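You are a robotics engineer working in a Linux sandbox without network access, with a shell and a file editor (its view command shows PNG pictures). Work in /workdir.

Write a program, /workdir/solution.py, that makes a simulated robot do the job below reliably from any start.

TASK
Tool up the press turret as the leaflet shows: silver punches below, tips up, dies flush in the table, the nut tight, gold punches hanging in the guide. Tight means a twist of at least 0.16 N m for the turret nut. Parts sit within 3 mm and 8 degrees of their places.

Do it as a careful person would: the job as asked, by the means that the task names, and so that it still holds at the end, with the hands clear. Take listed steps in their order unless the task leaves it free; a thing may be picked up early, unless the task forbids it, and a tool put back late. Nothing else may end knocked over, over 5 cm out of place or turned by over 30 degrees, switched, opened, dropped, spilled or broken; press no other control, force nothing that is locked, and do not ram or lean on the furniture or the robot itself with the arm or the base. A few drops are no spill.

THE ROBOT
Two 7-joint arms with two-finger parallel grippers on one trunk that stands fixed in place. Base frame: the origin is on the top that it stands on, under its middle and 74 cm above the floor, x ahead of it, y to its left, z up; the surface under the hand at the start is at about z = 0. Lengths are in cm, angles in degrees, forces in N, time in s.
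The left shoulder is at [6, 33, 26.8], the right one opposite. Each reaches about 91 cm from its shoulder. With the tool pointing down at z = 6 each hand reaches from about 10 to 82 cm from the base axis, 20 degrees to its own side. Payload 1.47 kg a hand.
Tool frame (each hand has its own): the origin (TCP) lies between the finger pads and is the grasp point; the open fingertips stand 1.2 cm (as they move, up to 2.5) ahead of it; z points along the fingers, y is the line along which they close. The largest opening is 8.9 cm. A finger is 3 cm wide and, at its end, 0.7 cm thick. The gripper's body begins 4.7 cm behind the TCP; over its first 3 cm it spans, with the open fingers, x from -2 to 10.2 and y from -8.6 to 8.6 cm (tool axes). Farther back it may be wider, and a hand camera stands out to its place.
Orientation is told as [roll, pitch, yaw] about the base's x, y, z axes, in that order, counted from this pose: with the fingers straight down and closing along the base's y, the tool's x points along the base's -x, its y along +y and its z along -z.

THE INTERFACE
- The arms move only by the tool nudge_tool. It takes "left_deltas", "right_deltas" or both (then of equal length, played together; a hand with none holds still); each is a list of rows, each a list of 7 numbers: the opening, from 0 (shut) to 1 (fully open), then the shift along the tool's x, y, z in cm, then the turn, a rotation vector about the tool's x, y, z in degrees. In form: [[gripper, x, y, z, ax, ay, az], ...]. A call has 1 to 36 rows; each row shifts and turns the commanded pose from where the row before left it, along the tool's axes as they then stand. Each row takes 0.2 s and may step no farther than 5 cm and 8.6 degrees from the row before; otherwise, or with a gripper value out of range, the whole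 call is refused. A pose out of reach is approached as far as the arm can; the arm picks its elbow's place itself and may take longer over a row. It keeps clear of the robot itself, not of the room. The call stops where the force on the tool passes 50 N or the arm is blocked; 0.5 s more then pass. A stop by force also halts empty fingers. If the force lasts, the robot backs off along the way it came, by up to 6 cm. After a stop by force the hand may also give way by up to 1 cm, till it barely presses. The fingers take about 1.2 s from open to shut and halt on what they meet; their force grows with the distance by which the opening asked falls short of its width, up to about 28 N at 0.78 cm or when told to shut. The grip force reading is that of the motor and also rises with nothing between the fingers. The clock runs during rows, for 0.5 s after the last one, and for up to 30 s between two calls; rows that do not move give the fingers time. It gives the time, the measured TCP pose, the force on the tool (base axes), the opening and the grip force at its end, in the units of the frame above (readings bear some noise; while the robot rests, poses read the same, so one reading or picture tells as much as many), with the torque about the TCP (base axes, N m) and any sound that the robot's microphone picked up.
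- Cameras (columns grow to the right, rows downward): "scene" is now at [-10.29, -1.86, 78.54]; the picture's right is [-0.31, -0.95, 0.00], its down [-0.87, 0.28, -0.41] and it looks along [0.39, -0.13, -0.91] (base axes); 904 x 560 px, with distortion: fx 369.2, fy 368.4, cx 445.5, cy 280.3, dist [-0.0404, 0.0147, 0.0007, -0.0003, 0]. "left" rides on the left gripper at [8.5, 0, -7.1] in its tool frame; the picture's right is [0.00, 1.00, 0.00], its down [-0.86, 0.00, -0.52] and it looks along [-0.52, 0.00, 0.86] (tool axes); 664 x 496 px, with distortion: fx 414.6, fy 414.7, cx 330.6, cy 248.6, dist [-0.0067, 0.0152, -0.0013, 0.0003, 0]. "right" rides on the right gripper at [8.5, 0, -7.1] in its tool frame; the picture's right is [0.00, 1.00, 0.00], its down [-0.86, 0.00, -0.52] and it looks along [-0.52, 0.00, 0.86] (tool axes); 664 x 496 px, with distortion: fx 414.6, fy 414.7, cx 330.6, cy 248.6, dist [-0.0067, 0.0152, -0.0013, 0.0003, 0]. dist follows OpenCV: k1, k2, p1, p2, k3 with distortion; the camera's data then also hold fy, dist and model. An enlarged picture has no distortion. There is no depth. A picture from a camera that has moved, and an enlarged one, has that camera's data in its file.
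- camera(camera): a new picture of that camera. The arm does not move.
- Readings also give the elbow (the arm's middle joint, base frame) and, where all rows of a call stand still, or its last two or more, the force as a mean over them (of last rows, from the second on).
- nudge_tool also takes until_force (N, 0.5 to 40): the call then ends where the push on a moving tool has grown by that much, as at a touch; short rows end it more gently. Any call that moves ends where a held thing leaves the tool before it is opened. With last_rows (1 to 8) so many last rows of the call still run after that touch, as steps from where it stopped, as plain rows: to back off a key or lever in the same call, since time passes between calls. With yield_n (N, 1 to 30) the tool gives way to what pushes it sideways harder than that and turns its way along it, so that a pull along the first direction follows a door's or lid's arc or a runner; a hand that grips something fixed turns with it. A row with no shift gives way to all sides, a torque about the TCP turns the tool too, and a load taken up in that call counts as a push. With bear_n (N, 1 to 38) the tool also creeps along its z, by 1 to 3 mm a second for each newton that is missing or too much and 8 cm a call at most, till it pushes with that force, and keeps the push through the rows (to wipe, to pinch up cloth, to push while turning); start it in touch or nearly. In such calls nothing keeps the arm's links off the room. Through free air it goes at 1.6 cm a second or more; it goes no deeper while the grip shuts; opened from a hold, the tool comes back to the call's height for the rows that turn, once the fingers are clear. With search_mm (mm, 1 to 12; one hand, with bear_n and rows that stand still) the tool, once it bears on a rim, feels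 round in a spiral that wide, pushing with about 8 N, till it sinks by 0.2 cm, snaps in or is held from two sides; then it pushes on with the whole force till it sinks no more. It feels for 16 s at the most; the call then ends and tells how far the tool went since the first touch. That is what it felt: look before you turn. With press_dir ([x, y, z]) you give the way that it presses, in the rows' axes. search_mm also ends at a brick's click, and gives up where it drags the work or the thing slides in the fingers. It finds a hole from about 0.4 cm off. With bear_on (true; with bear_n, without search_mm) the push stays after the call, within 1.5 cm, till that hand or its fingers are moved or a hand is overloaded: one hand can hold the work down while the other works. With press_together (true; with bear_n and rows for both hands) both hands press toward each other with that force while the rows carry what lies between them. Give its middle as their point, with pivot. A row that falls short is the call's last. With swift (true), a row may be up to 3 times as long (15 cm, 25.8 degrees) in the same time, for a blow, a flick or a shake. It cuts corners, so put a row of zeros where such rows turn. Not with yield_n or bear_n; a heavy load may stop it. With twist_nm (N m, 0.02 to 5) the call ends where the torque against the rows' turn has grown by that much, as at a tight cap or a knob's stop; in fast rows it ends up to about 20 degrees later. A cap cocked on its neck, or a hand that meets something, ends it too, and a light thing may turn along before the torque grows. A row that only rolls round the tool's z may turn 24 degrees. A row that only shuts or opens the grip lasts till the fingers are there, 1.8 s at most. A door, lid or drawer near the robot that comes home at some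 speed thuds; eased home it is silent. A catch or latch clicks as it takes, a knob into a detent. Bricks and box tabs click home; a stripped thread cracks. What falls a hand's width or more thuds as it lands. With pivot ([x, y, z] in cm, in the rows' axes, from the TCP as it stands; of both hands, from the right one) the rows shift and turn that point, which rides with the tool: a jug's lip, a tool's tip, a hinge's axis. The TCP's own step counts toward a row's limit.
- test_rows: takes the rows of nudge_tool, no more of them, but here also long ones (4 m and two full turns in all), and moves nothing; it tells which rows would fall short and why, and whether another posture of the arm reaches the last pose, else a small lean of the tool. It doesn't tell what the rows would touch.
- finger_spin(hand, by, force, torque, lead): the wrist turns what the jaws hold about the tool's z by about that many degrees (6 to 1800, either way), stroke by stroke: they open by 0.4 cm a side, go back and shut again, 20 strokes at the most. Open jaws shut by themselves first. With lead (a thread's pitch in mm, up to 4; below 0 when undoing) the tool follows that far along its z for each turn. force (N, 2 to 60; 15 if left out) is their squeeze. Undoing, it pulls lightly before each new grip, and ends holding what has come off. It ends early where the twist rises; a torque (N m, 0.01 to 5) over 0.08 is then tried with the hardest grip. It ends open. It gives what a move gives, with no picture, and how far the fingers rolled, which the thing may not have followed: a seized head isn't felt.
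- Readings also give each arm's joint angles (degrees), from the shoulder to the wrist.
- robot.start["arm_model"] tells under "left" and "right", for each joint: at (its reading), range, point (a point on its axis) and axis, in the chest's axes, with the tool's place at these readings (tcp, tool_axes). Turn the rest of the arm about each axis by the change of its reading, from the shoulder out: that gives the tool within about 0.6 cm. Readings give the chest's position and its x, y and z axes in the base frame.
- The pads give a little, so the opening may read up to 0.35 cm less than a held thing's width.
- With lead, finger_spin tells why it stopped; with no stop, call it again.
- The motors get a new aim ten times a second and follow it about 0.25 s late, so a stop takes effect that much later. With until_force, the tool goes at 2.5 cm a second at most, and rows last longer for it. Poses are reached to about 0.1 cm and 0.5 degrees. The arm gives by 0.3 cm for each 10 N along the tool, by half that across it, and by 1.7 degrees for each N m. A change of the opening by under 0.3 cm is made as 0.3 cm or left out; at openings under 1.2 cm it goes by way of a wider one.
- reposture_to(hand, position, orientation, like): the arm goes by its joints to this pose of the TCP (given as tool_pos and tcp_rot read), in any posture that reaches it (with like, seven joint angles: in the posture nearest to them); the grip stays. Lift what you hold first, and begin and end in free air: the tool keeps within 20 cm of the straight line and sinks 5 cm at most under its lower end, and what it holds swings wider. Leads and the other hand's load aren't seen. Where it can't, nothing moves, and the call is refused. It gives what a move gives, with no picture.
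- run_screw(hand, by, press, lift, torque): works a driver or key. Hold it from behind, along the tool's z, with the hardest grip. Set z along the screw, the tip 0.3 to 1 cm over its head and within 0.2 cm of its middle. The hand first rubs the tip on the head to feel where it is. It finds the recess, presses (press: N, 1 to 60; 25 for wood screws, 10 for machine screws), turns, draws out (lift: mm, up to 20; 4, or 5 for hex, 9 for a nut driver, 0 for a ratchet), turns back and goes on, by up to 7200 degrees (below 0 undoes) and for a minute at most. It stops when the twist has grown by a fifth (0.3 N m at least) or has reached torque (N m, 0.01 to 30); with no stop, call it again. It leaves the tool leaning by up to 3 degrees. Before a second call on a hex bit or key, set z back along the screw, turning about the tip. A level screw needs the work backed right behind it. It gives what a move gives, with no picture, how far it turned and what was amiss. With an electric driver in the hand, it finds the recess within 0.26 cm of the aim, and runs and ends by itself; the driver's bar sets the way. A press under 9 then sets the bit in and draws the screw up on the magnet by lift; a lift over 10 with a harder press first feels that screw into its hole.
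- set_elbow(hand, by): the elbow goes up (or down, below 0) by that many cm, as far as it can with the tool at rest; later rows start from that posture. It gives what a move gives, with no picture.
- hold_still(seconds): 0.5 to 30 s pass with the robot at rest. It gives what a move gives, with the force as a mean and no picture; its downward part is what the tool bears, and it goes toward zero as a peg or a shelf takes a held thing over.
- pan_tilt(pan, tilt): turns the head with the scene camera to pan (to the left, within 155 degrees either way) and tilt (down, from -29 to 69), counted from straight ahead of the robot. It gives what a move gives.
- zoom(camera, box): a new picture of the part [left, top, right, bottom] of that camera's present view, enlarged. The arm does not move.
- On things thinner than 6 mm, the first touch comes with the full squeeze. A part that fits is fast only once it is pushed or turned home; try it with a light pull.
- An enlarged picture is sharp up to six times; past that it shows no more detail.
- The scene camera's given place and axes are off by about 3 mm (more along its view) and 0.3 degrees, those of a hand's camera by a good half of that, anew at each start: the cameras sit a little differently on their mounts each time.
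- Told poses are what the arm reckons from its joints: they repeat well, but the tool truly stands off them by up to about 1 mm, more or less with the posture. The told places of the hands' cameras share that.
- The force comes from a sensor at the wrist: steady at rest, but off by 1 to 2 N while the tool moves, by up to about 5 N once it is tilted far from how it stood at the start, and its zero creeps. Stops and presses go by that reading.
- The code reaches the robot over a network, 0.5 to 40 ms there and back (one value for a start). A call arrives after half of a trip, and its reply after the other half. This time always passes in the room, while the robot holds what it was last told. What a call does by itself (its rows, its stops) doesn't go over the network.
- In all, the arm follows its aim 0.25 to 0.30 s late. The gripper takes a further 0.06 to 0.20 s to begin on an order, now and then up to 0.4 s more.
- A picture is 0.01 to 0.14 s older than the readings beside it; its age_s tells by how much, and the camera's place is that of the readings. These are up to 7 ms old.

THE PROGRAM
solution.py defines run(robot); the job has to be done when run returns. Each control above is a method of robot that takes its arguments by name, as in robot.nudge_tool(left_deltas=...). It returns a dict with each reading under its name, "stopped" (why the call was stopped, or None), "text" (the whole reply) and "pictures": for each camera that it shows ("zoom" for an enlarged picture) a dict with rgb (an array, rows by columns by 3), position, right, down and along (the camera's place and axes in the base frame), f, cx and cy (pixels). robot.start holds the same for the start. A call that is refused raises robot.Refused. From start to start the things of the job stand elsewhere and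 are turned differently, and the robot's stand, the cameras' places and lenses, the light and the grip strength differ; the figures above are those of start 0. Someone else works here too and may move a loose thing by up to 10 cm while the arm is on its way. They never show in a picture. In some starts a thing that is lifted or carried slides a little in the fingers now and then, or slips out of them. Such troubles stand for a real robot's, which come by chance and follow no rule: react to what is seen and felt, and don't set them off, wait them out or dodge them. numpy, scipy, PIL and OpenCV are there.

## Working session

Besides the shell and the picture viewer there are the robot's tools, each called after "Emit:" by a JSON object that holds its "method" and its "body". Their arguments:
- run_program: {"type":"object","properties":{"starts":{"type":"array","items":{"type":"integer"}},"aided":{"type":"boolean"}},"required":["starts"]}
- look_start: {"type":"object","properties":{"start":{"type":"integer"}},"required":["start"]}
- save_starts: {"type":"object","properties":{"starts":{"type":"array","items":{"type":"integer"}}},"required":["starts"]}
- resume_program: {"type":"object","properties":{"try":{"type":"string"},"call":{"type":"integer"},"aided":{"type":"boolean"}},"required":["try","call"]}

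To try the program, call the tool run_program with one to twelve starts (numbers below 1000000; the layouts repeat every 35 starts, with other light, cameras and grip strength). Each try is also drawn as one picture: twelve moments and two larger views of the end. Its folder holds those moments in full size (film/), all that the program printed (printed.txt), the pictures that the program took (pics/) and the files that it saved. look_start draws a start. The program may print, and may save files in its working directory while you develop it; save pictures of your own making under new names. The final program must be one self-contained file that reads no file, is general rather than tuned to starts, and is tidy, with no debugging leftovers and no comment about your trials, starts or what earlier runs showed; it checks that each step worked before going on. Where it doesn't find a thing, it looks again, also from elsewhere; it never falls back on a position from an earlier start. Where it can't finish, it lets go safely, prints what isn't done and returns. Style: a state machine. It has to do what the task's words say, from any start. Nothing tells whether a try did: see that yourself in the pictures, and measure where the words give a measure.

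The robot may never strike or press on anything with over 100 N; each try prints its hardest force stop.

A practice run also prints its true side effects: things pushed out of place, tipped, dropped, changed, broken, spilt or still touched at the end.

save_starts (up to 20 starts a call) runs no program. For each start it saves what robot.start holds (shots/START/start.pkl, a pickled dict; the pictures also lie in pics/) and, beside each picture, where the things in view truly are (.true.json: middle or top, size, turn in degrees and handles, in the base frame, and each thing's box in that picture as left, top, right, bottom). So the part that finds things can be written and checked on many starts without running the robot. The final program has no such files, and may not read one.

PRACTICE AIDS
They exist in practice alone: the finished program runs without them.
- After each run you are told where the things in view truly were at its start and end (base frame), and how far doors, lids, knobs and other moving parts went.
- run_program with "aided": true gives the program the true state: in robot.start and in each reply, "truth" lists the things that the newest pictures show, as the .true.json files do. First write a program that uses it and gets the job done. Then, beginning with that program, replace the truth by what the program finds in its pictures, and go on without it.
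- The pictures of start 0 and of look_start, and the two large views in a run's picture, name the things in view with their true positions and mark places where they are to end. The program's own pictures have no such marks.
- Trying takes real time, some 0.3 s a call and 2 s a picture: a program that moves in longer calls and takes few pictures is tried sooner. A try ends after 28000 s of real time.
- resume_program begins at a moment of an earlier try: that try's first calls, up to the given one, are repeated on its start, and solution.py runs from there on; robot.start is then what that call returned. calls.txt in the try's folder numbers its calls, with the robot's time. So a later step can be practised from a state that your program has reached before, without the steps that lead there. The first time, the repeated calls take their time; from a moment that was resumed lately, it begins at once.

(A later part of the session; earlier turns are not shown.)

```bash
cd /workdir && ls && wc -l src/*
```

```text
__pycache__
bak
build.sh
collect.py
det.py
dev.py
devh.py
devp.py
devrun.py
devv.py
ed.py
lg.sh
lib.py
lst.py
mont.py
pics
pics.py
probe.py
probe2.py
record.py
rect.py
runs
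shots
solution.py
src
start0
stub.py
t1.py
t10.py
t11.py
t12.py
t13.py
t14.py
t15.py
t16.py
t17.py
t18.py
t19.py
t2.py
t20.py
t21.py
t22.py
t23.py
t24.py
t25.py
t26.py
t27.py
t3.py
t30.py
t31.py
t32.py
t33.py
t34.py
t35.py
t36.py
t37.py
t38.py
t39.py
t4.py
t40.py
t41.py
t42.py
t43.py
t44.py
t45.py
t46.py
t47.py
t48.py
t49.py
t5.py
t50.py
t51.py
t6.py
t7.py
t8.py
t9.py
tmp
    17 src/p0_head.py
    78 src/p1_geom.py
   162 src/p2_shapes.py
   248 src/p3_vision.py
   100 src/p4_arm.py
   112 src/p5_room.py
   171 src/p6_hand.py
   132 src/p7_rig.py
   306 src/p8_find.py
   289 src/p9_plan.py
   406 src/pa_job.py
  2021 total
```

```bash
cd /workdir && cat src/p8_find*
```

```text
# ---------------------------------------------------------------------------------------------------------------------
# Finding the fixtures and the parts
# ---------------------------------------------------------------------------------------------------------------------

WARM_PARTS = (UPPER, NUT, GUIDE)
UPRIGHT, FALLEN, PROPPED = range(3)
TILTS = {LOWER: ([0], [92, 180], [25, 50, 72, 110, 135]), UPPER: ([0], [88, 180], [25, 45, 70, 108, 130]),
         DIE: ([0], [28, 90], [14, 48, 68]), NUT: ([0], [25, 90, 155, 180], [12, 48, 68, 112, 132, 168]),
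         TABLE: ([0], [9], [18, 28]), GUIDE: ([0], [9], [18, 28])}


def find_fixtures(rig, pan):
    """Finds the mat, the hub on it and the leaflet behind it with the scene camera."""
    rig.robot.pan_tilt(pan=pan, tilt=58)
    views = [enlarged(rig.robot, rig.scene, rig.scene.size * np.array([(0.18, 0.14), (0.82, 0.78)]))]
    poses = [shift(35, 0, MAT_TOP) @ turn(Z, yaw) for yaw in range(-12, 13, 3)]
    mat = best_fit(MAT, poses, grid(15, 40, 0.8), 0.6, views, (2, 2, 0.01, 0.01, 0.01, 3), reaches=(0.8, 0.6, 0.4, 0.3, 0.2, 0.15))
    poses = [mat.pose @ shift(MAT_HALF[0] + 8, 0, -MAT_TOP) @ turn(Z, yaw) for yaw in range(-12, 13, 2)]
    leaflet = best_fit(LEAFLET, poses, grid(9, 16, 0.6), 0.4, views, (1, 1, 0.01, 0.01, 0.01, 2), reaches=(0.5, 0.3, 0.2, 0.15))
    middle = place(mat.pose, [(x, y, z) for x in (-13, 13) for y in (-16, 16) for z in (0, 5)])
    views = [enlarged(rig.robot, rig.scene, box_around(rig.scene, views[0].told, middle))]
    poses = [mat.pose @ turn(Z, yaw) for yaw in range(-90, -18, 9)]
    hub = best_fit(HUB, poses, grid(10, 12, 0.25), 0.18, views, (0.5, 0.5, 0.1, 0.1, 0.1, 6), reaches=(0.25, 0.15, 0.1, 0.08))
    if min(mat.score, hub.score, leaflet.score) < 0.15:
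        raise Setback("the mat, the hub and the leaflet are not all in sight")
    room = rig.room
    room.mat, room.leaflet = Thing(MAT, mat.pose), Thing(LEAFLET, leaflet.pose, 1.0)
    room.hub = Thing(HUB, placed(aligned(hub.pose, Z), (*hub.pose[:2, 3], MAT_TOP)), 0.0)


def calibrate(rig, hand, first):
    """Corrects the hand's camera by the hub, seen all round from two heights.  The first hand tells where the hub is."""
    hub, views, misreadings = rig.room.hub, [], []
    bearing = heading(hub.pose[:3, 3] - hand.arm.shoulder)
    for height, winding in ((37, 180), (37, 295), (24.5, 295), (24.5, 180), (24.5, 65), (37, 65)):
        rig.travel(hand, tool_pose(hub.pose[:3, 3] + height * Z, bearing + winding))
        views.append(hand.look(surroundings(HUB, hub.pose, 0.9, top=5)))
        misreadings.append(hand.pose[:3, :3].T @ hand.misreading)
    hand.mount = shift(np.mean(misreadings, axis=0)) @ hand.mount
    seen = best_fit(HUB, [hub.pose], grid(1.2, 1.2, 0.15), 0.2, views, (0.5, 0.5, 0.001, 0.2, 0.2, 3), cameras=[hand.camera],
                    reaches=(0.4, 0.3, 0.3, 0.2, 0.2, 0.15, 0.1, 0.07, 0.05, 0.03, 0.02, 0.02))
    if seen.score < 0.3:
        hand.camera.fix = np.eye(4)
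        raise Setback(f"the {hand.side} camera does not make out the hub")
    if first:
        hub.pose = aligned(seen.pose, Z)
    else:
        hand.camera.offset = hub.pose[:3, 3] - seen.pose[:3, 3]
        hand.pose = shift(hand.camera.offset) @ hand.pose


def survey(rig, attempt):
    """Pictures of the whole work area from above; each attempt takes them from other places."""
    room, side = rig.room, (-1) ** attempt
    stops = [(1.5 - side * (7.5 + 2 * min(attempt, 3)) * (-1) ** k, y + 3 * (attempt % 3), 0)
             for k, y in enumerate((33, 20, 7, -7, -20, -34))]
    if rig.working and rig.working.pose[1, 3] < room.mat.pose[1, 3]:
        stops.reverse()
    groups = [group for group in (rig.look_down(place(room.mat.pose, stop)) for stop in stops) if group]
    if len(groups) < 3:
        raise Setback("the hands do not get over the mat")
    views = [view for group in groups for view in group]
    room.mat.pose = fit(MAT, room.mat.pose, views, (1, 1, 0.001, 0.001, 0.001, 1), reaches=(0.8, 0.5, 0.3, 0.2)).pose
    register(room.mat, groups)
    seen = max((fit(LEAFLET, shift(offset) @ room.leaflet.pose, views, (0.7, 0.7, 0.01, 0.01, 0.01, 1), reaches=(0.5, 0.3, 0.2, 0.1))
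                for offset in grid(0.8, 0.8, 0.8)), key=lambda seen: seen.score)
    room.leaflet = Thing(LEAFLET, seen.pose, 0.4 if seen.score > 0.5 else 1.0)
    places = floor_places(room, 2.5)
    places = places[room.beyond_mat(places) > 3]
    room.heaps = [Thing(HEAP, shift(spot), 1.5) for spot in places[looks_at(views, places + 3 * Z)[1] < blue_of(room, views)]]
    return views


def register(landmark, groups):
    """Corrects the place of each group of views by a thing that they show: an arm's reckoning varies with its posture."""
    cameras = [copy.copy(group[0].camera) for group in groups]
    for group, camera in zip(groups, cameras):
        camera.fix, camera.offset = np.eye(4), np.zeros(3)
        for view in group:
            view.told, view.camera = view.pose, camera
    fit(landmark.shape, landmark.pose, sum(groups, []), [0.001] * 6, reaches=(0.2, 0.1, 0.07, 0.05), cameras=cameras)


def displacement(before, after):
    """How far a disc's stations have moved sideways, at the most."""
    return np.linalg.norm((place(after, STATIONS) - place(before, STATIONS))[:, :2], axis=1).max()


def follow_turret(rig, views):
    """The turret stands loose on the mat.  Tells whether it has been pushed from its place, and finds it anew if so."""
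    disc, slack = rig.room.top_disc(), (0.3, 0.3, 0.1, 0.05, 0.05, 3)
    views = showing(views, disc.middle, 12)
    kept = seen = fit(disc.shape, disc.pose, views, slack, reaches=WIDE)
    if kept.score < 0.5:
        poses = [disc.pose @ turn(Z, yaw) for yaw in range(-36, 36, 6)]
        seen = best_fit(disc.shape, poses, grid(11, 11, 0.3), 0.22, views, slack, starts=3, reaches=WIDE)
    if displacement(disc.pose, seen.pose) < 0.2 or seen.score < min(0.5, max(0.35, kept.score + 0.1)):
        return False
    rig.room.move_turret(seen.pose)
    rig.room.move_turret(fit(disc.shape, disc.pose, rig.look_round(disc.middle, 8.0, slope=24), slack, reaches=WIDE).pose)
    return True


def resting(shape, tilt, yaw):
    """The shape leaning by the tilt towards the yaw, with its middle over the origin and its lowest point at z = 0."""
    pose = turn(Z, yaw) @ turn(Y, tilt) @ shift(0, 0, -shape.length / 2)
    return raised(pose, -shape.lowest(pose))


def ways_to_rest(shape, manner):
    """Groups of poses in which a part may be found: one group for each tilt."""
    groups = []
    for tilt in TILTS[shape][manner]:
        step = 360 if tilt in (0, 180) else 90 if not shape.round else 10 if shape.length > 4 else 20 if 60 < tilt < 120 else 45
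        groups.append([resting(shape, tilt, yaw) @ turn(Z, spin)
                       for yaw in range(0, 360, step) for spin in ([0] if shape.round else range(0, 72, 12))])
    return groups


def showing(views, point, margin):
    """Those of the views that hold the point or come within the margin of it."""
    def near(view):
        uv, depth = view.pixels(point)
        return np.all(np.abs(uv - view.size / 2) < view.size / 2 + margin * view.f / depth)
    return [view for view in views if near(view)]


def looks_at(views, points):
    """The median of what the views that show the points tell of their looks."""
    looks = np.full((len(views), len(points), 3), np.nan, np.float32)
    for view, told in zip(views, looks):
        uv, depth = view.pixels(points)
        shown = view.shows(uv, depth)
        told[shown] = sample(view.looks, uv[:, None])[shown, 0]
    return np.sort(looks, axis=0)[np.isfinite(looks[..., 0]).sum(axis=0) // 2 % len(views), np.arange(len(points))].T


def blue_of(room, views):
    """The hue below which a place is as blue as the mat."""
    return np.nanmedian(looks_at(views, place(room.mat.pose, grid(*(MAT_HALF - 2), 2.0)))[2]) + 0.1


def floor_places(room, step):
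    places = place(room.mat.pose, grid(*(MAT_HALF + (20, 22)), step))
    places[:, 2] = room.floor(places)
    return places


def likely_places(room, views, shape, height, step, manner):
    """The free places on the floor over which, at this height, the views show something of the part's colour."""
    places, upright = floor_places(room, step), manner == UPRIGHT
    places = places[places[:, 2] <= MAT_TOP]
    busy, warmest, coldest = looks_at(views, places + height * Z)
    steely = (coldest > blue_of(room, views)) | (upright & (room.beyond_mat(places) < 2))
    places = places[(busy > 0.35) & (warmest > 0.1 if shape in WARM_PARTS else steely)]
    behind = place(inverse(room.leaflet.pose), places)
    places = places[(behind[:, 0] < 0) | (np.abs(behind[:, 1]) > 22 + 0.5 * behind[:, 0])]
    for thing in (room.hub, *room.loose, *room.robot_parts, *(room.holders() if manner != PROPPED else ())):
        places = places[thing.gap(places + 0.4 * Z) > min(0.7 * shape.radius, 0.35 * height) * (shape is not UPPER)]
    edge = places[np.abs(room.beyond_mat(places)) < 2.5] * (1, 1, 0) + MAT_TOP / 2 * Z
    held = [holder.pose[:3, 3] for holder in room.holders() if (holder.shape, shape) in ((RING, LOWER), (TUBE, UPPER))]
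    return np.vstack([places, edge, *(held if upright else ())])


def has_its_colour(thing, views):
    """The guide is red, the nut and the upper punches are golden, and steel is of one grey, unlike the mat's labels."""
    shape, colours = thing.shape, [np.zeros((0, 3))]
    inside = np.vstack([circle(0, 0, 0.6 * np.interp(z, shape.heights, shape.radii), z, 1.0)[0]
                        for z in np.linspace(0.3, shape.length - 0.3, 8)]) if shape.round else circle(0, 0, 2.1, 2.0, 0.5)[0]
    for view in views:
        uv, depth = view.pixels(place(thing.pose, inside))
        colours.append(sample(view.rgb, uv[:, None])[view.shows(uv, depth), 0])
    colours = np.vstack(colours)
    if not len(colours):
        return False
    cold, warm = np.percentile(warmth(colours), (25, 75))
    if shape in WARM_PARTS:
        return warm > 0.12 and (np.median(warmth(colours, against=1)) > 0.17) == (shape is GUIDE)
    return warm < 0.12 and warm - cold < 0.24


def likeness(shape, seen):
    """A steel part must show its tip or its bore as well, as the holders have rims like its own."""
    return math.sqrt(seen.score * min(seen.core, 1.3 * seen.score)) if shape in (LOWER, DIE) else seen.score


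def sightings(shape, poses, places, views, count, sharpness):
    """(likeness, thing) for the likeliest among these poses and places of a part."""
    if not len(places):
        return
    scores = np.array([sweep(shape, pose, places, views, 0.15 if shape.round else 0.22, 8 if len(poses) == 1 else 16)
                       for pose in poses])
    for _ in range(count):
        which, where = np.unravel_index(scores.argmax(), scores.shape)
        alike = np.array([angle_between(pose[:3, 2], poses[which][:3, 2]) < 40 for pose in poses])
        scores[alike[:, None] & (np.linalg.norm(places[:, :2] - places[where, :2], axis=1) < 1.2)] = -1
        thing, tilting = Thing(shape, shift(places[where]) @ poses[which], 0.15), 1 if len(poses) == 1 else 8
        seen = fit(shape, thing.pose, showing(views, thing.middle, 4), (0.3, 0.3, 0.3, tilting, tilting, 6),
                   reaches=(0.2, 0.15, 0.1, 0.08, sharpness, sharpness))
        thing.pose = seen.pose
        if has_its_colour(thing, views):
            yield likeness(shape, seen), thing


def overlap(one, other):
    heart = one.shape.skin[::3] * (0.6, 0.6, 0.9) + 0.05 * one.shape.length * Z
    return bool(np.any(other.gap(place(one.pose, heart)) == 0))


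def can_be(room, thing):
    """Whether the thing rests on the floor, in a place that no other thing takes."""
    return -0.35 < room.height_over_floor(thing.shape, thing.pose) < 0.9 and not any(
        overlap(thing, other) or overlap(other, thing) for other in (room.hub, *room.fitted, *room.loose))


def part_near(room, views, point, reach, shapes):
    """The part of one of these shapes that close views show round the point, if any."""
    places, found = point * (1, 1, 0) + grid(reach, reach, 0.3), [(0, None)]
    floor = float(room.floor(point))
    places = np.vstack([places + height * Z for height in ([floor] if floor > MAT_TOP else (0, MAT_TOP / 2, MAT_TOP, 2 * MAT_TOP))])
    for manners in ([UPRIGHT, FALLEN], [PROPPED]) if len(views) > 1 else ():
        for shape, manner in itertools.product(shapes, manners):
            for poses in ways_to_rest(shape, manner):
                count = 3 if manner == FALLEN or floor > MAT_TOP else 2
                found += [seen for seen in sightings(shape, poses, places, views, count, 0.07) if can_be(room, seen[1])]
        if max(score for score, _ in found) > 0.62:
            break
    score, thing = max(found, key=lambda seen: seen[0])
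    return room.on_floor(thing) if thing and score > (0.46 if thing.shape in (LOWER, UPPER) else 0.55) else None


def examine(rig, point, shapes):
    thing = part_near(rig.room, rig.look_round(point, 6.0), point, 2.4, shapes)
    if thing is None:
        rig.room.doubted.append(point)
    return thing


def spot_parts(rig, views, wanted, known):
    """Adds to the room's loose things till they are as many as wanted {shape: count}, or no more are to be seen.

    It begins with the places of the known things.  What the views leave in doubt is examined from close by.
    """
    room, examined = rig.room, []

    def missing():
        return collections.Counter(wanted) - collections.Counter(thing.shape for thing in room.loose)

    def among(points, thing):
        return any(flat_distance(thing.middle, point) < 2 for point in points)

    def still_there():
        for thing in known:
            yield from sightings(thing.shape, [thing.pose], np.zeros((1, 3)), views, 1, 0.05)

    def anywhere(manner):
        for shape, count in missing().items():
            for poses in ways_to_rest(shape, manner):
                height = 1.8 * Thing(shape, poses[0]).middle[2] if shape.round else 2.5
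                places = likely_places(room, views, shape, height, 0.3 if shape.round else 0.45, manner)
                yield from sightings(shape, poses, places, views, count + (6 if shape.round and manner != PROPPED else 1), 0.05)

    for found, sure, doubtful in ((still_there(), 0.42, 0.25), (anywhere(UPRIGHT), 0.44, 0.36),
                                  (anywhere(FALLEN), math.inf, 0.2), (anywhere(PROPPED), math.inf, 0.25)):
        patience = len(examined) + 6
        for score, thing in sorted(found, key=lambda seen: -seen[0]):
            if thing.shape not in missing() or any(overlap(thing, other) for other in room.loose):
                continue
            if score > sure and can_be(room, thing) and not among(room.doubted, thing):
                room.loose.append(room.on_floor(thing))
            elif score > doubtful and len(examined) < patience and not among(examined, thing):
                part = examine(rig, thing.middle, missing())
                (room.loose if part else examined).append(part or thing.middle)
    return missing()


def between_fingers(pose):
    """A part's pose in the tool's frame, once the fingers have shut on its sides and pushed it to their middle."""
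    pose = aligned(pose, unit(pose[:3, 2] * (1, 0, 1)))
    return placed(pose, pose[:3, 3] * (1, 0, 1))


def in_fingers(held, hand, views, slide=1.2):
    """The fit of a held part: where it was taken, unless it is plain that it has slid or swung from there."""
    shape, pads = held.shape, shift(0, 0, 2.0)
    kept = fit(shape, hand.pose @ held.pose, views, (0.04, 0.04, 0.05, 0.3, 0.3, 3), reaches=WIDE)
    if kept.score > 0.68:
        return kept
    swings, spins = (range(-90, 91, 4), [0]) if shape.round else (range(-15, 16, 5), range(-36, 36, 6))
    poses = [hand.pose @ pads @ turn(Y, swing) @ inverse(pads) @ held.pose @ turn(Z, spin) for swing in swings for spin in spins]
    offsets = (grid(slide, 0, 0.1, slide) if shape.round else grid(0.6, 0, 0.15, slide)) @ hand.pose[:3, :3].T
    slid = best_fit(shape, poses, offsets, 0.08, views, (0.12, 0.12, 0.12, 1, 3, 3), starts=6, reaches=WIDE)
    return slid if slid.score > kept.score + 0.06 else kept


def over_seat(kind, seat, views):
    """The part that the views show in or over this seat, and its height over it; None where there is none."""
    shape = upper_part(kind.shape, kind.sunk - 0.15) if kind.spots is STATIONS else kind.shape
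    poses = [seat @ turn(Z, spin) for spin in ([0] if shape.round else range(-6, 7, 3))]
    offsets = np.outer(np.arange(0, kind.entry + 0.3, 0.1), Z)
    seen = best_fit(shape, poses, offsets, 0.1, views, (0.03, 0.03, 0.3, 0.3, 0.3, 3), starts=4)
    if likeness(kind.shape, seen) < 0.3 or lean(seen.pose) > 8:
        return None, None
    return Thing(kind.shape, seen.pose), seen.pose[2, 3] - seat[2, 3]
```

```bash
cd /workdir && cat src/pa_job*
```

```text
# ---------------------------------------------------------------------------------------------------------------------
# The job, as a state machine: each state is a method that returns the next one
# ---------------------------------------------------------------------------------------------------------------------

MOST_SETBACKS = 36
SEATED = 0.3                                            # a part counts as seated up to this far over its seat
THREAD_PITCH, THREAD_LENGTH = 1.75, 1.3                 # mm, cm
TIGHT = 0.26                                            # N m, with a reserve over the 0.16 that are asked for


class Job:
    def __init__(self, robot):
        self.robot, self.rig = robot, Rig(robot)
        self.room, self.planner = self.rig.room, Planner(self.rig)
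        self.plans = []                                 # (picking, tilts to set the part down with, or None to seat it)
        self.picking = self.tilts = None
        self.held = None                                # the part in the hand, with its pose in the tool's frame
        self.seat = self.goal = None                    # its seat in the receiver's frame, and as the hand's camera sees it
        self.calibrated, self.confirmed = [], None
        self.nut_tight = False
        self.shaken = False                             # whether things may have moved since they were last looked at
        self.surveys = self.setbacks = self.tries = 0

    @property
    def hand(self):
        return self.rig.working

    @property
    def kind(self):
        return KINDS[self.picking.thing.shape]

    @property
    def due(self):
        """The kind of part whose turn it is."""
        return KINDS.get(next(iter(self.to_fit()), None))

    def to_fit(self):
        """How many parts of each shape are not in the turret yet, in the leaflet's order."""
        return collections.Counter({kind.shape: len(kind.spots) for kind in LEAFLET_ORDER}) - collections.Counter(
            thing.shape for thing in self.room.fitted)

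    def step(self, state):
        try:
            return state()
        except (Setback, self.robot.Refused, ValueError, cv2.error) as setback:
            print(f"{state.__name__}: {setback}")
            self.setbacks, self.shaken = self.setbacks + 1, True
            if state == self.give_up:
                return self.report
            return self.recover if self.setbacks <= MOST_SETBACKS else self.give_up

    # ----- getting to know the room

    def prepare(self):
        self.rig.unfold()
        find_fixtures(self.rig, (0, -15, 15)[int(self.setbacks) % 3])
        return self.calibrate

    def calibrate(self):
        for hand in self.rig.hands[::-1]:
            if hand not in self.calibrated:
                calibrate(self.rig, hand, not self.calibrated)
                self.calibrated.append(hand)
        return self.search

    def search(self):
        """Finds all loose parts anew; where some stay unseen, it looks on the turret and from other places."""
        room = self.room
        known, room.loose = room.loose, []
        for _ in range(2):
            self.surveys += 1
            views = survey(self.rig, self.surveys - 1)
            if follow_turret(self.rig, views) and self.due:
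                room.fitted = [thing for thing in room.fitted if thing.shape is not self.due.shape]
                self.search_turret()
            missing = spot_parts(self.rig, views, self.to_fit(), known)
            if self.picking and self.due and self.due.shape in missing:
                self.search_turret()
            if len(room.loose) >= sum(self.to_fit().values()):
                break
        self.shaken = False
        return self.choose

    def look_round_turret(self, kind, point, radius):
        views = self.rig.look_round(point, radius, slope=24)
        if kind.spots is STATIONS:
            register(self.planner.receiver(kind), [[view] for view in views])
        return views

    def search_turret(self):
        """A part that has left the fingers may have fallen into a seat or onto the turret."""
        kind, room = self.due, self.room
        point = placed(room.hub.pose, (*room.hub.pose[:2, 3], room.floor(room.hub.middle)))[:3, 3]
        views = self.look_round_turret(kind, point + 2 * Z, 8.0)
        count = len(room.fitted) + len(room.loose)
        for spot in self.planner.free_spots(kind):
            thing, height = over_seat(kind, self.planner.receiver(kind).pose @ shift(spot + kind.seat * Z), views)
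            if thing and not any(overlap(thing, other) for other in room.loose):
                (room.fitted if height < SEATED and kind.shape is not NUT else room.loose).append(thing)
        if len(room.fitted) + len(room.loose) == count:
            room.loose += filter(None, [part_near(room, views, point, 6.0, [kind.shape])])

    # ----- taking a part

    def choose(self):
        if self.shaken:
            return self.search
        if self.due is None:
            return self.inspect
        shape = self.due.shape
        things = [thing for thing in self.room.loose if thing.shape is shape]
        if not things:
            raise Setback(f"no {shape.name} is to be seen")
        if shape is NUT and flat_distance(things[0].middle, self.room.hub.middle) < 0.5:
            return self.regrip_nut
        self.plans = self.planner.plans(things)
        if not self.plans:
            for hand in self.rig.hands:
                hand.barred.clear()
            self.room.doubted += [thing.middle for thing in things]
            raise Setback(f"there is no room to take a {shape.name}")
        return self.approach

    def approach(self):
        for self.picking, self.tilts in self.plans:
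            hand = self.picking.hand
            self.rig.use(hand)
            hand.opening = self.picking.opening
            with contextlib.suppress(NoWay):
                self.rig.travel(hand, self.picking.hover(), onward=[self.picking.tool])
                return self.sight
        self.setbacks += 0.25
        return self.choose if self.setbacks <= MOST_SETBACKS else self.give_up

    def sight(self):
        """Makes sure that the part is still there, and corrects the aim."""
        picking, thing, room = self.picking, self.picking.thing, self.room
        views = [self.hand.look(surroundings(thing.shape, thing.pose, 1.2))]
        prior, slack = thing.pose, (0.05, 0.05, 0.05, 1, 1, 2)
        height = room.height_over_floor(thing.shape, aligned(prior, Z))
        if lean(prior) < 3 and abs(height) < 0.3:
            prior, slack = raised(aligned(prior, Z), -height), (0.1, 0.1, 0.01, 0.1, 0.1, 2)
        poses = [prior @ turn(Z, spin) for spin in ([0] if thing.shape.round else range(-36, 36, 6))]
        seen = best_fit(thing.shape, poses, grid(0.6, 0.6, 0.06), 0.06, views, slack, starts=2)
        if seen.score > 0.33 and np.linalg.norm(turn_of(inverse(prior) @ seen.pose)) < 9:
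            picking.tool, thing.pose = seen.pose @ inverse(thing.pose) @ picking.tool, seen.pose
        elif thing is not self.confirmed:
            self.hand.rise()
            room.loose.remove(thing)
            self.confirmed = examine(self.rig, thing.middle, [thing.shape])
            if self.confirmed is None:
                raise Setback(f"the {thing.shape.name} is no longer where it was")
            room.loose.append(self.confirmed)
            return self.choose
        return self.take

    def bad_picking(self, complaint):
        self.hand.barred.append(self.picking.tool)
        self.room.doubted.append(self.picking.thing.middle)
        return Setback(complaint)

    def take(self):
        picking, hand, name = self.picking, self.hand, self.kind.shape.name
        hand.move(shift(-0.6 * way_in(picking.tool)) @ picking.hover(), pace=1.0, rest=0)
        if hand.feel(picking.tool, 6, pace=0.5):
            raise self.bad_picking(f"the fingers met something on their way to the {name}")
        hand.settle(picking.tool, 0.1)
        hand.grip(picking.width - 1.2 if picking.width > 4 else 0)
        if not hand.holds(picking.width, picking.least):
            hand.grip(picking.opening)
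            raise self.bad_picking(f"the fingers missed the {name}")
        self.room.loose.remove(picking.thing)
        pose = inverse(hand.pose) @ picking.tool @ inverse(picking.grip)
        self.held, self.tries = Thing(self.kind.shape, pose if by_the_ends(picking.grip) else between_fingers(pose)), 0
        hand.move(raised(hand.pose, 1.5), pace=0.6, rest=0)
        return self.carry if self.tilts is None else self.set_aside

    # ----- seating it

    def carry(self):
        kind, hand, grip = self.kind, self.hand, inverse(self.held.pose)
        for spot in self.planner.free_spots(kind):
            for _, _, tool, self.seat in self.planner.seatings(kind, spot, grip, hand)[:3]:
                with contextlib.suppress(NoWay):
                    self.rig.travel(hand, raised(tool, kind.entry - kind.drop(grip) + HOVER), self.held, onward=[tool])
                    return self.line_up
        return self.set_aside

    def line_up(self):
        """Sees the part and its receiver in one picture, so that the arm's errors do not count."""
        kind, hand, held, receiver = self.kind, self.hand, self.held, self.planner.receiver(self.kind)
        self.tries += 1
        if self.tries > 5:
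            raise Setback(f"the {kind.shape.name} does not go in")
        if not hand.holds(kind.width):
            raise Setback(f"the {kind.shape.name} has left its place between the fingers")
        mouth = place(receiver.pose @ self.seat, kind.entry * Z) + 2.5 * np.vstack([np.eye(3), -np.eye(3)])
        views = [hand.look(np.vstack([surroundings(held.shape, hand.pose @ held.pose, 1.2), mouth]))]
        before, seen = held.pose, in_fingers(held, hand, views)
        if seen.score < 0.25:
            raise Setback(f"the {kind.shape.name} is not to be made out in the fingers")
        held.pose = inverse(hand.pose) @ seen.pose
        if np.linalg.norm(place(held.pose, held.shape.skin) - place(before, held.shape.skin), axis=1).max() > 0.45 * self.tries:
            return self.carry
        self.goal = receiver.pose @ self.seat
        if kind.spots is STATIONS:
            seen = fit(receiver.shape, receiver.pose, views, (0.08, 0.08, 0.02, 0.05, 0.05, 0.5), reaches=WIDE)
            if seen.score < 0.15 or seen.score < 0.35 and displacement(receiver.pose, seen.pose) > 0.3:
                raise Setback(f"the {receiver.shape.name} is not where it was")
            self.goal = seen.pose @ self.seat
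        return self.insert

    def over_goal(self, height):
        """The tool's pose with the held part this high over its seat."""
        return raised(self.goal, height) @ inverse(self.held.pose)

    def height(self):
        return (self.hand.pose @ self.held.pose)[2, 3] - self.goal[2, 3]

    def insert(self):
        """Comes down in stages, each of which makes up for what the joints' friction has left of the one before."""
        kind, hand = self.kind, self.hand
        drop = kind.drop(inverse(self.held.pose))
        far_enough = THREAD_LENGTH + 0.3 if kind.shape is NUT else max(drop + 0.25, 0.7)
        for height in (1.0, 0.6, 0.3):
            hand.move(self.over_goal(kind.entry + height), pace=0.5)
        if kind.entry < 3 or not hand.feel(self.over_goal(drop + 0.8), 14, pace=0.4):
            hand.feel(self.over_goal(drop or -0.1), 6 if kind.shape is NUT else 12, pace=0.15)
        if self.height() > far_enough and hand.holds(kind.width) and self.tries > 2:
            hand.play(hand.still(4), bear_n=12, search_mm=3, press_dir=(-hand.pose[2, :3]).tolist())
        if not hand.holds(kind.width):
            raise Setback(f"the {kind.shape.name} has slipped from the fingers")
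        if self.height() > far_enough:
            hand.move(raised(hand.pose, kind.entry + HOVER - self.height()), pace=0.8)
            return self.line_up
        return self.tighten if kind.shape is NUT else self.release

    def tighten(self):
        hand, start = self.hand, self.hand.pose[2, 3]
        self.held = None
        for _ in range(8):
            hand.note(self.robot.finger_spin(hand=hand.side, by=900, lead=THREAD_PITCH, torque=TIGHT))
            if hand.stopped or start - hand.pose[2, 3] > THREAD_LENGTH + 0.1:
                break
        self.nut_tight = "twist" in (hand.stopped or "")
        return self.release

    def regrip_nut(self):
        """Goes on with a nut that is on its stud.  One that has jammed short of its seat is first undone by a turn."""
        nut = next(thing for thing in self.room.loose if thing.shape is NUT)
        hand, kind = self.picking.hand, self.kind
        seatings = self.planner.seatings(kind, MIDDLE[0], self.picking.grip, hand)
        if not seatings:
            raise Setback("the hand does not get to the nut on its stud")
        _, _, tool, self.seat = seatings[0]
        self.goal = self.room.hub.pose @ self.seat
        height = nut.pose[2, 3] - self.goal[2, 3]
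        tool = raised(tool, height)
        self.rig.use(hand)
        hand.opening = kind.width + 2
        self.rig.travel(hand, raised(tool, 4), onward=[tool])
        if hand.feel(tool, 6):
            raise Setback("the fingers met something on their way to the nut")
        hand.settle(tool, 0.05)
        hand.grip(0)
        self.room.loose.remove(nut)
        if self.nut_tight and height > SEATED:
            hand.note(self.robot.finger_spin(hand=hand.side, by=-360, lead=-THREAD_PITCH, torque=2 * TIGHT))
        return self.tighten

    def let_go(self):
        hand = self.hand
        hand.grip(min(hand.width, self.picking.width) + RELEASE_GAP)
        self.held = None
        hand.move(shift(2.5 * way_in(hand.pose)) @ hand.pose, raised(hand.pose, 6), pace=1.2)

    def release(self):
        self.let_go()
        self.tries = 0
        return self.check

    def check(self):
        """Sees whether the part has gone home."""
        kind, seat = self.kind, self.planner.receiver(self.kind).pose @ self.seat
        thing, height = over_seat(kind, self.goal, [self.hand.look(surroundings(kind.shape, self.goal, 1.2))])
        if thing is None or height > SEATED:
            self.hand.rise()
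            views = self.look_round_turret(kind, Thing(kind.shape, seat).middle, kind.shape.radius + 4)
            thing, height = over_seat(kind, seat, views)
        if thing and height <= SEATED and (self.nut_tight or kind.shape is not NUT):
            self.room.fitted.append(Thing(kind.shape, seat @ turn(Z, turn_of(inverse(seat) @ thing.pose)[2])))
            self.planner.used.clear()
            return self.choose
        if thing and kind.shape is DIE and self.tries < 2:
            return self.press
        raise Setback(f"the {kind.shape.name} is not home")

    def press(self):
        """Pushes a die that has stuck on its way down flush, with the shut fingers."""
        hand, kind = self.picking.hand, self.kind
        tool = raised(self.goal @ self.picking.grip, kind.drop(self.picking.grip) - 0.15)
        self.tries += 1
        self.rig.use(hand)
        hand.opening = 0
        self.rig.travel(hand, raised(tool, 3))
        hand.feel(tool, 25, pace=0.15)
        hand.opening = kind.width + RELEASE_GAP
        hand.move(raised(tool, 6), pace=1.2, rest=3)
        return self.check

    # ----- putting it down, to take it better

    def set_aside(self):
        kind, hand, held, planner = self.kind, self.hand, self.held, self.planner
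        seen = in_fingers(held, hand, [hand.look(surroundings(held.shape, hand.pose @ held.pose, 2.5))],
                          1.2 if hand.holds(kind.width) else 3.6)
        if seen.score > 0.35:
            held.pose = inverse(hand.pose) @ seen.pose
        self.setbacks += 0.25
        finders = [planner.stagings] * (kind is self.due) + [planner.settings]
        choices = sorted(kind.rests(), key=lambda tilts: tilts != self.tilts)
        for tool, pose in itertools.chain(*(itertools.islice(find(kind, inverse(held.pose), hand, tilts), 5)
                                            for find in finders for tilts in choices)):
            with contextlib.suppress(NoWay):
                self.rig.travel(hand, raised(tool, 2.0 if seen.score > 0.35 else 5.0), held, onward=[tool])
                hand.feel(raised(tool, -0.6), 4, pace=0.12)
                self.let_go()
                hand.rise()
                planner.used.append(Thing(kind.shape, pose).middle)
                found = examine(self.rig, planner.used[-1], [kind.shape])
                if found is None:
                    raise Setback(f"the {kind.shape.name} did not stay where it was put")
                self.room.loose.append(found)
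                return self.choose if self.setbacks <= MOST_SETBACKS else self.give_up
        self.put_down()
        raise Setback(f"there was no good place for the {kind.shape.name}")

    def put_down(self):
        """Lowers the held part onto a free place just as it is held."""
        hand = self.hand
        for spot in self.planner.free_places()[:8]:
            with contextlib.suppress(NoWay):
                middle = place(hand.pose, self.held.middle)
                self.rig.travel(hand, shift(spot + 9 * Z - middle) @ hand.pose, self.held)
                break
        hand.feel(raised(hand.pose, -hand.pose[2, 3]), 5)
        self.let_go()

    # ----- troubles, and the end

    def still_held(self):
        """Whether the part is between the fingers at all, once these have come to rest."""
        if self.held:
            self.hand.grip(self.hand.opening)
            if not self.hand.holds(FULL_OPENING, 0.5):
                self.held = None
        return self.held is not None

    def recover(self):
        """Gets the hand free and empty, and then looks at everything anew."""
        hand = self.hand
        if len(self.calibrated) < 2:
            self.rig.working = None
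            return self.prepare
        if self.still_held():
            pose, hub = hand.pose @ self.held.pose, self.room.hub
            under = HUB.length + MAT_TOP if flat_distance(pose[:3, 3], hub.middle) < 2 else self.room.floor(pose[:3, 3])
            hand.feel(raised(hand.pose, max(0.5, under + 2 - self.held.shape.lowest(pose))), 20, pace=0.5)
        if self.still_held():
            self.tilts = None
            return self.set_aside
        if hand:
            hand.opening = max(hand.width, hand.opening)
            hand.rise()
        return self.search

    def inspect(self):
        """With the hands clear of it, the turret has to show the parts on its top in their seats."""
        self.hand.rise()
        views = self.look_round_turret(KINDS[UPPER], self.planner.receiver(KINDS[UPPER]).middle, 7.0)
        for fitted in [thing for thing in self.room.fitted if thing.shape is UPPER]:
            thing, height = over_seat(KINDS[UPPER], fitted.pose, views)
            if thing is None or height > SEATED:
                self.room.fitted.remove(fitted)
                raise Setback("an upper punch is not home")
        self.rig.use(None)
        return self.report

    def give_up(self):
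        if self.still_held():
            self.put_down()
        if self.hand:
            self.hand.rise()
        self.rig.use(None)
        return self.report

    def report(self):
        left = ", ".join(f"{count} x {shape.name}" for shape, count in self.to_fit().items())
        print(f"Not done: {left} not fitted." if left else "The turret is tooled up.")


def run(robot):
    job = Job(robot)
    state = job.prepare
    while state:
        state = job.step(state)
```

```bash
cd /workdir && cat src/p5_room.py && cat stub.py && cat devrun.py && cat ed.py
```

```text
# ---------------------------------------------------------------------------------------------------------------------
# What stands where, and how near the robot comes to it
# ---------------------------------------------------------------------------------------------------------------------

BENCH_BORDER, FURNITURE_TOP = 26.0, 28.0                # this far beyond the mat, other things may stand this high


@dataclass(eq=False)
class Thing:
    shape: Shape
    pose: np.ndarray
    margin: float = 0.1                                 # by how much it may stand off that pose

    @property
    def middle(self):
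        return place(self.pose, self.shape.length / 2 * Z)

    def gap(self, points):
        return self.shape.gap(place(inverse(self.pose), points))


class Room:
    def __init__(self, shoulders):
        self.robot_parts = [Thing(PEDESTAL, shift(x, y, 0), 0.8) for x, y, _ in shoulders] + [Thing(MAST, np.eye(4), 0.8)]
        self.mat = self.hub = self.leaflet = None
        self.loose, self.fitted, self.heaps = [], [], []
        self.doubted = []                               # places where only a close look is to be trusted

    def holders(self):
        return [Thing(shape, self.mat.pose @ at) for shape, at in HOLDERS]

    def beyond_mat(self, points):
        """How far the points are outside the mat, seen from above; below zero they are over it."""
        return (np.abs(place(inverse(self.mat.pose), points)[..., :2]) - MAT_HALF).max(axis=-1)

    def top_disc(self):
        return [thing for thing in (self.hub, *self.fitted) if thing.shape in DISC_TOPS][-1]

    def move_turret(self, pose):
        """Notes that the turret, with all that is in it, has slid on the mat till its top disc has this pose."""
        before = self.top_disc().pose
        change = raised(aligned(pose, Z), before[2, 3] - pose[2, 3]) @ inverse(aligned(before, Z))
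        for thing in (self.hub, *self.fitted):
            thing.pose = change @ thing.pose

    def to_surroundings(self, points):
        """The least distance to what may stand beside the bench, which is not looked at."""
        return float(np.hypot(np.maximum(0, BENCH_BORDER - self.beyond_mat(points)), np.maximum(0, points[:, 2] - FURNITURE_TOP)).min())

    def floor(self, points, brim=0.0):
        """The height of what lies under the points: the bench, the mat with this brim, or the turret's topmost disc."""
        disc = self.top_disc()
        over_turret = np.linalg.norm(points[..., :2] - self.hub.pose[:2, 3], axis=-1) < 5.2
        return np.where(over_turret, disc.pose[2, 3] + DISC_TOPS[disc.shape], np.where(self.beyond_mat(points) < brim, MAT_TOP, 0.0))

    def height_over_floor(self, shape, pose):
        points = place(pose, shape.skin)
        return float(np.min(points[:, 2] - self.floor(points, -0.3)))

    def on_floor(self, thing):
        """The thing, lifted as far as the pictures make it seem sunk into the floor."""
        thing.pose = raised(thing.pose, max(0.0, -self.height_over_floor(thing.shape, thing.pose)))
        return thing

    def obstacles(self, without=()):
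        things = [self.hub, self.leaflet, *self.holders(), *self.heaps, *self.loose, *self.fitted]
        return Obstacles([thing for thing in things if thing is not None and thing not in without])

    def fingers_over_floor(self, tool, width):
        """The least height of the gripper over the floor, while it shuts on a thing of this width."""
        opening = width + 1.2
        corners = place(tool, np.vstack([hand_boxes(round(gap, 1))[2] for gap in (opening, width)]))
        height = np.min(corners[:, 2] - self.floor(corners, 0.15))
        if corners[:, 2].min() < MAT_TOP + 0.3:
            height = min(height, Obstacles([self.mat]).to_gripper(tool, opening) + self.mat.margin)
        return float(height)


class Obstacles:
    """Things as a cloud of points.  All distances to it are cut off at FAR."""
    FAR = 3.0

    def __init__(self, things):
        self.points = np.vstack([place(thing.pose, thing.shape.skin) for thing in things]).astype(np.float32)
        self.margins = np.concatenate([np.full(len(thing.shape.skin), thing.margin, np.float32) for thing in things])

    def above(self, z):
        high = self.points[:, 2] > z
        self.points, self.margins = self.points[high], self.margins[high]
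        return self

    def near(self, pose, low, high):
        local = (self.points - pose[:3, 3].astype(np.float32)) @ pose[:3, :3].astype(np.float32)
        inside = np.all((local > np.subtract(low, self.FAR)) & (local < np.add(high, self.FAR)), axis=1)
        return local[inside], self.margins[inside]

    def to_gripper(self, tool, opening):
        middles, halves, corners = hand_boxes(round(opening, 1))
        points, margins = self.near(tool, corners.min(axis=0), corners.max(axis=0))
        outside = np.maximum(np.abs(points[:, None] - middles) - halves, 0)
        return float(np.min(np.sqrt(np.einsum("nkc,nkc->nk", outside, outside).min(axis=1)) - margins, initial=self.FAR))

    def to_part(self, shape, pose):
        points, margins = self.near(pose, (-shape.radius, -shape.radius, 0), (shape.radius, shape.radius, shape.length))
        return float(np.min(shape.gap(points) - margins, initial=self.FAR))

    def to_links(self, balls):
        high = self.points[:, 2] > balls[:, 2].min() - LINK_RADIUS - self.FAR
        gaps = np.linalg.norm(self.points[high, None] - balls.astype(np.float32), axis=2).min(axis=1) - self.margins[high]
        return float(np.min(gaps - LINK_RADIUS, initial=self.FAR))


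import sys; sys.path.insert(0,'/workdir')
from devrun import *
T0=time.time()
FAKES={'19':{2:(0.6,8),5:(0.5,3),8:(1.0,15),11:(0.6,5),12:(0.5,0),15:(1.0,10)}}.get(os.getcwd().split('start')[-1],{})
def until(job,state):
    if state and state.__name__=='approach' and len(job.room.fitted) in FAKES:
        d,a=FAKES.pop(len(job.room.fitted)); print('FAKE move',d,a)
        job.room.move_turret(shift(d*.7,d*.7,0)@job.room.top_disc().pose@turn(Z,a))
    return time.time()-T0>5400
def run(robot): drive(robot,until=until)
"""dev driver: logs, pickles the job after each state (state_CALLS.pkl), can resume"""
import sys; sys.path.insert(0,'/workdir')
from devh import *
import lib, glob, os, traceback
from lib import *
def save(job,state,robot):
    pickle.dump((job,state.__name__ if state else None,robot.n),open(f'state_{robot.n:04d}.pkl','wb'))
def attach(job,robot):
    job.robot=job.rig.robot=robot
    for h in job.rig.hands: h.robot=robot; h.__dict__.setdefault('barred',[]); h.__dict__.setdefault('misreading',np.zeros(3))
    job.room.__dict__.setdefault('doubted',[]); job.planner.__dict__.setdefault('used',[]); job.__dict__.setdefault('shaken',False)
    job.rig.own_parts=Obstacles(job.room.robot_parts)
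def drive(robot,resume=None,until=None,hook=None,verbose=()):
    out=sys.stdout; quiet(); robot=Counted(robot); t0=time.time(); hooks()
    if resume:
        job,name,robot.n=pickle.load(open(resume,'rb')); attach(job,robot); state=getattr(job,name) if name else None
        for h in job.rig.hands: h.note(robot.start) if f'{h.side}_tool_pos' in robot.start else None
    else:
        job=Job(robot); state=job.prepare
    if hook: state=hook(job,state)
    try:
        while state:
            robot.verbose=state.__name__ in verbose
            print(f'== [{robot.n}] t={robot.clock:.0f} real={time.time()-t0:.0f} {state.__name__}',job.held.shape.name if job.held else '',job.hand.side if job.hand else '')
            name=state.__name__; sb=job.setbacks
            state=job.step(state)
            if name=='search': print('\n'.join(f'     {t.shape.name} {t.middle} lean {lean(t.pose):.0f}' for t in job.room.loose))
            if name=='choose' and job.plans:
                p=job.plans[0][0]; print('     plan',p.thing.shape.name,p.thing.middle,p.hand.side,'yaw %.0f lean %.0f'%(attitude(p.tool)[0],np.linalg.norm(attitude(p.tool)[1])),p.opening,job.plans[0][1])
            save(job,state,robot)
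            if until and until(job,state): break
    except Exception:
        traceback.print_exc(file=sys.stdout); print('CRASH',traceback.format_exc()[-300:],file=out)
    print(f'left: {dict((s.name,c) for s,c in job.to_fit().items())} setbacks {job.setbacks} real {time.time()-t0:.0f}',file=out)
def hooks():
    f0=lib.fit
    def f(shape,pose,views,*a,**k):
        r=f0(shape,pose,views,*a,**k)
        if sys._getframe(1).f_code.co_name not in ('sightings','register','<genexpr>','best_fit'):
            print(f'      fit {sys._getframe(1).f_code.co_name} {shape.name}: {r.pose[:3,3]} lean {lean(r.pose):.1f} yaw {heading(r.pose[:3,0]):.1f} score {r.score:.2f}/{r.core:.2f} moved {r.pose[:3,3]-pose[:3,3]} {turn_of(r.pose@inverse(pose))}')
        return r
    lib.fit=f
    b0=lib.best_fit
    def bf(shape,*a,**k):
        r=b0(shape,*a,**k); print(f'      best {sys._getframe(1).f_code.co_name} {shape.name}: {r.pose[:3,3]} lean {lean(r.pose):.1f} score {r.score:.2f}/{r.core:.2f}'); return r
    lib.best_fit=bf
    def wrapm(name):
        m0=getattr(Hand,name)
        def m(h,*a,**k):
            r=m0(h,*a,**k); e=h.pose[:3,3]-a[0][:3,3] if name!='grip' else ''
            print(f'      {name} [{h.robot.n}] at {h.pose[:3,3]} err {e} F {h.force} T {h.torque} w {h.width} {h.stopped or ""}'); return r
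        setattr(Hand,name,m)
    for n in ('feel','settle','grip'): wrapm(n)
    e0=lib.examine
    def ex(rig,point,shapes):
        r=e0(rig,point,shapes); print('      examine',point,'->',r and (r.shape.name,r.middle,round(lean(r.pose)))); return r
    lib.examine=ex
def sub(f,a,b,n=1):
    s=open('/workdir/src/'+f).read(); assert s.count(a)>=1,(f,a); assert n!=1 or s.count(a)==1,(f,a,s.count(a)); open('/workdir/src/'+f,'w').write(s.replace(a,b))
```

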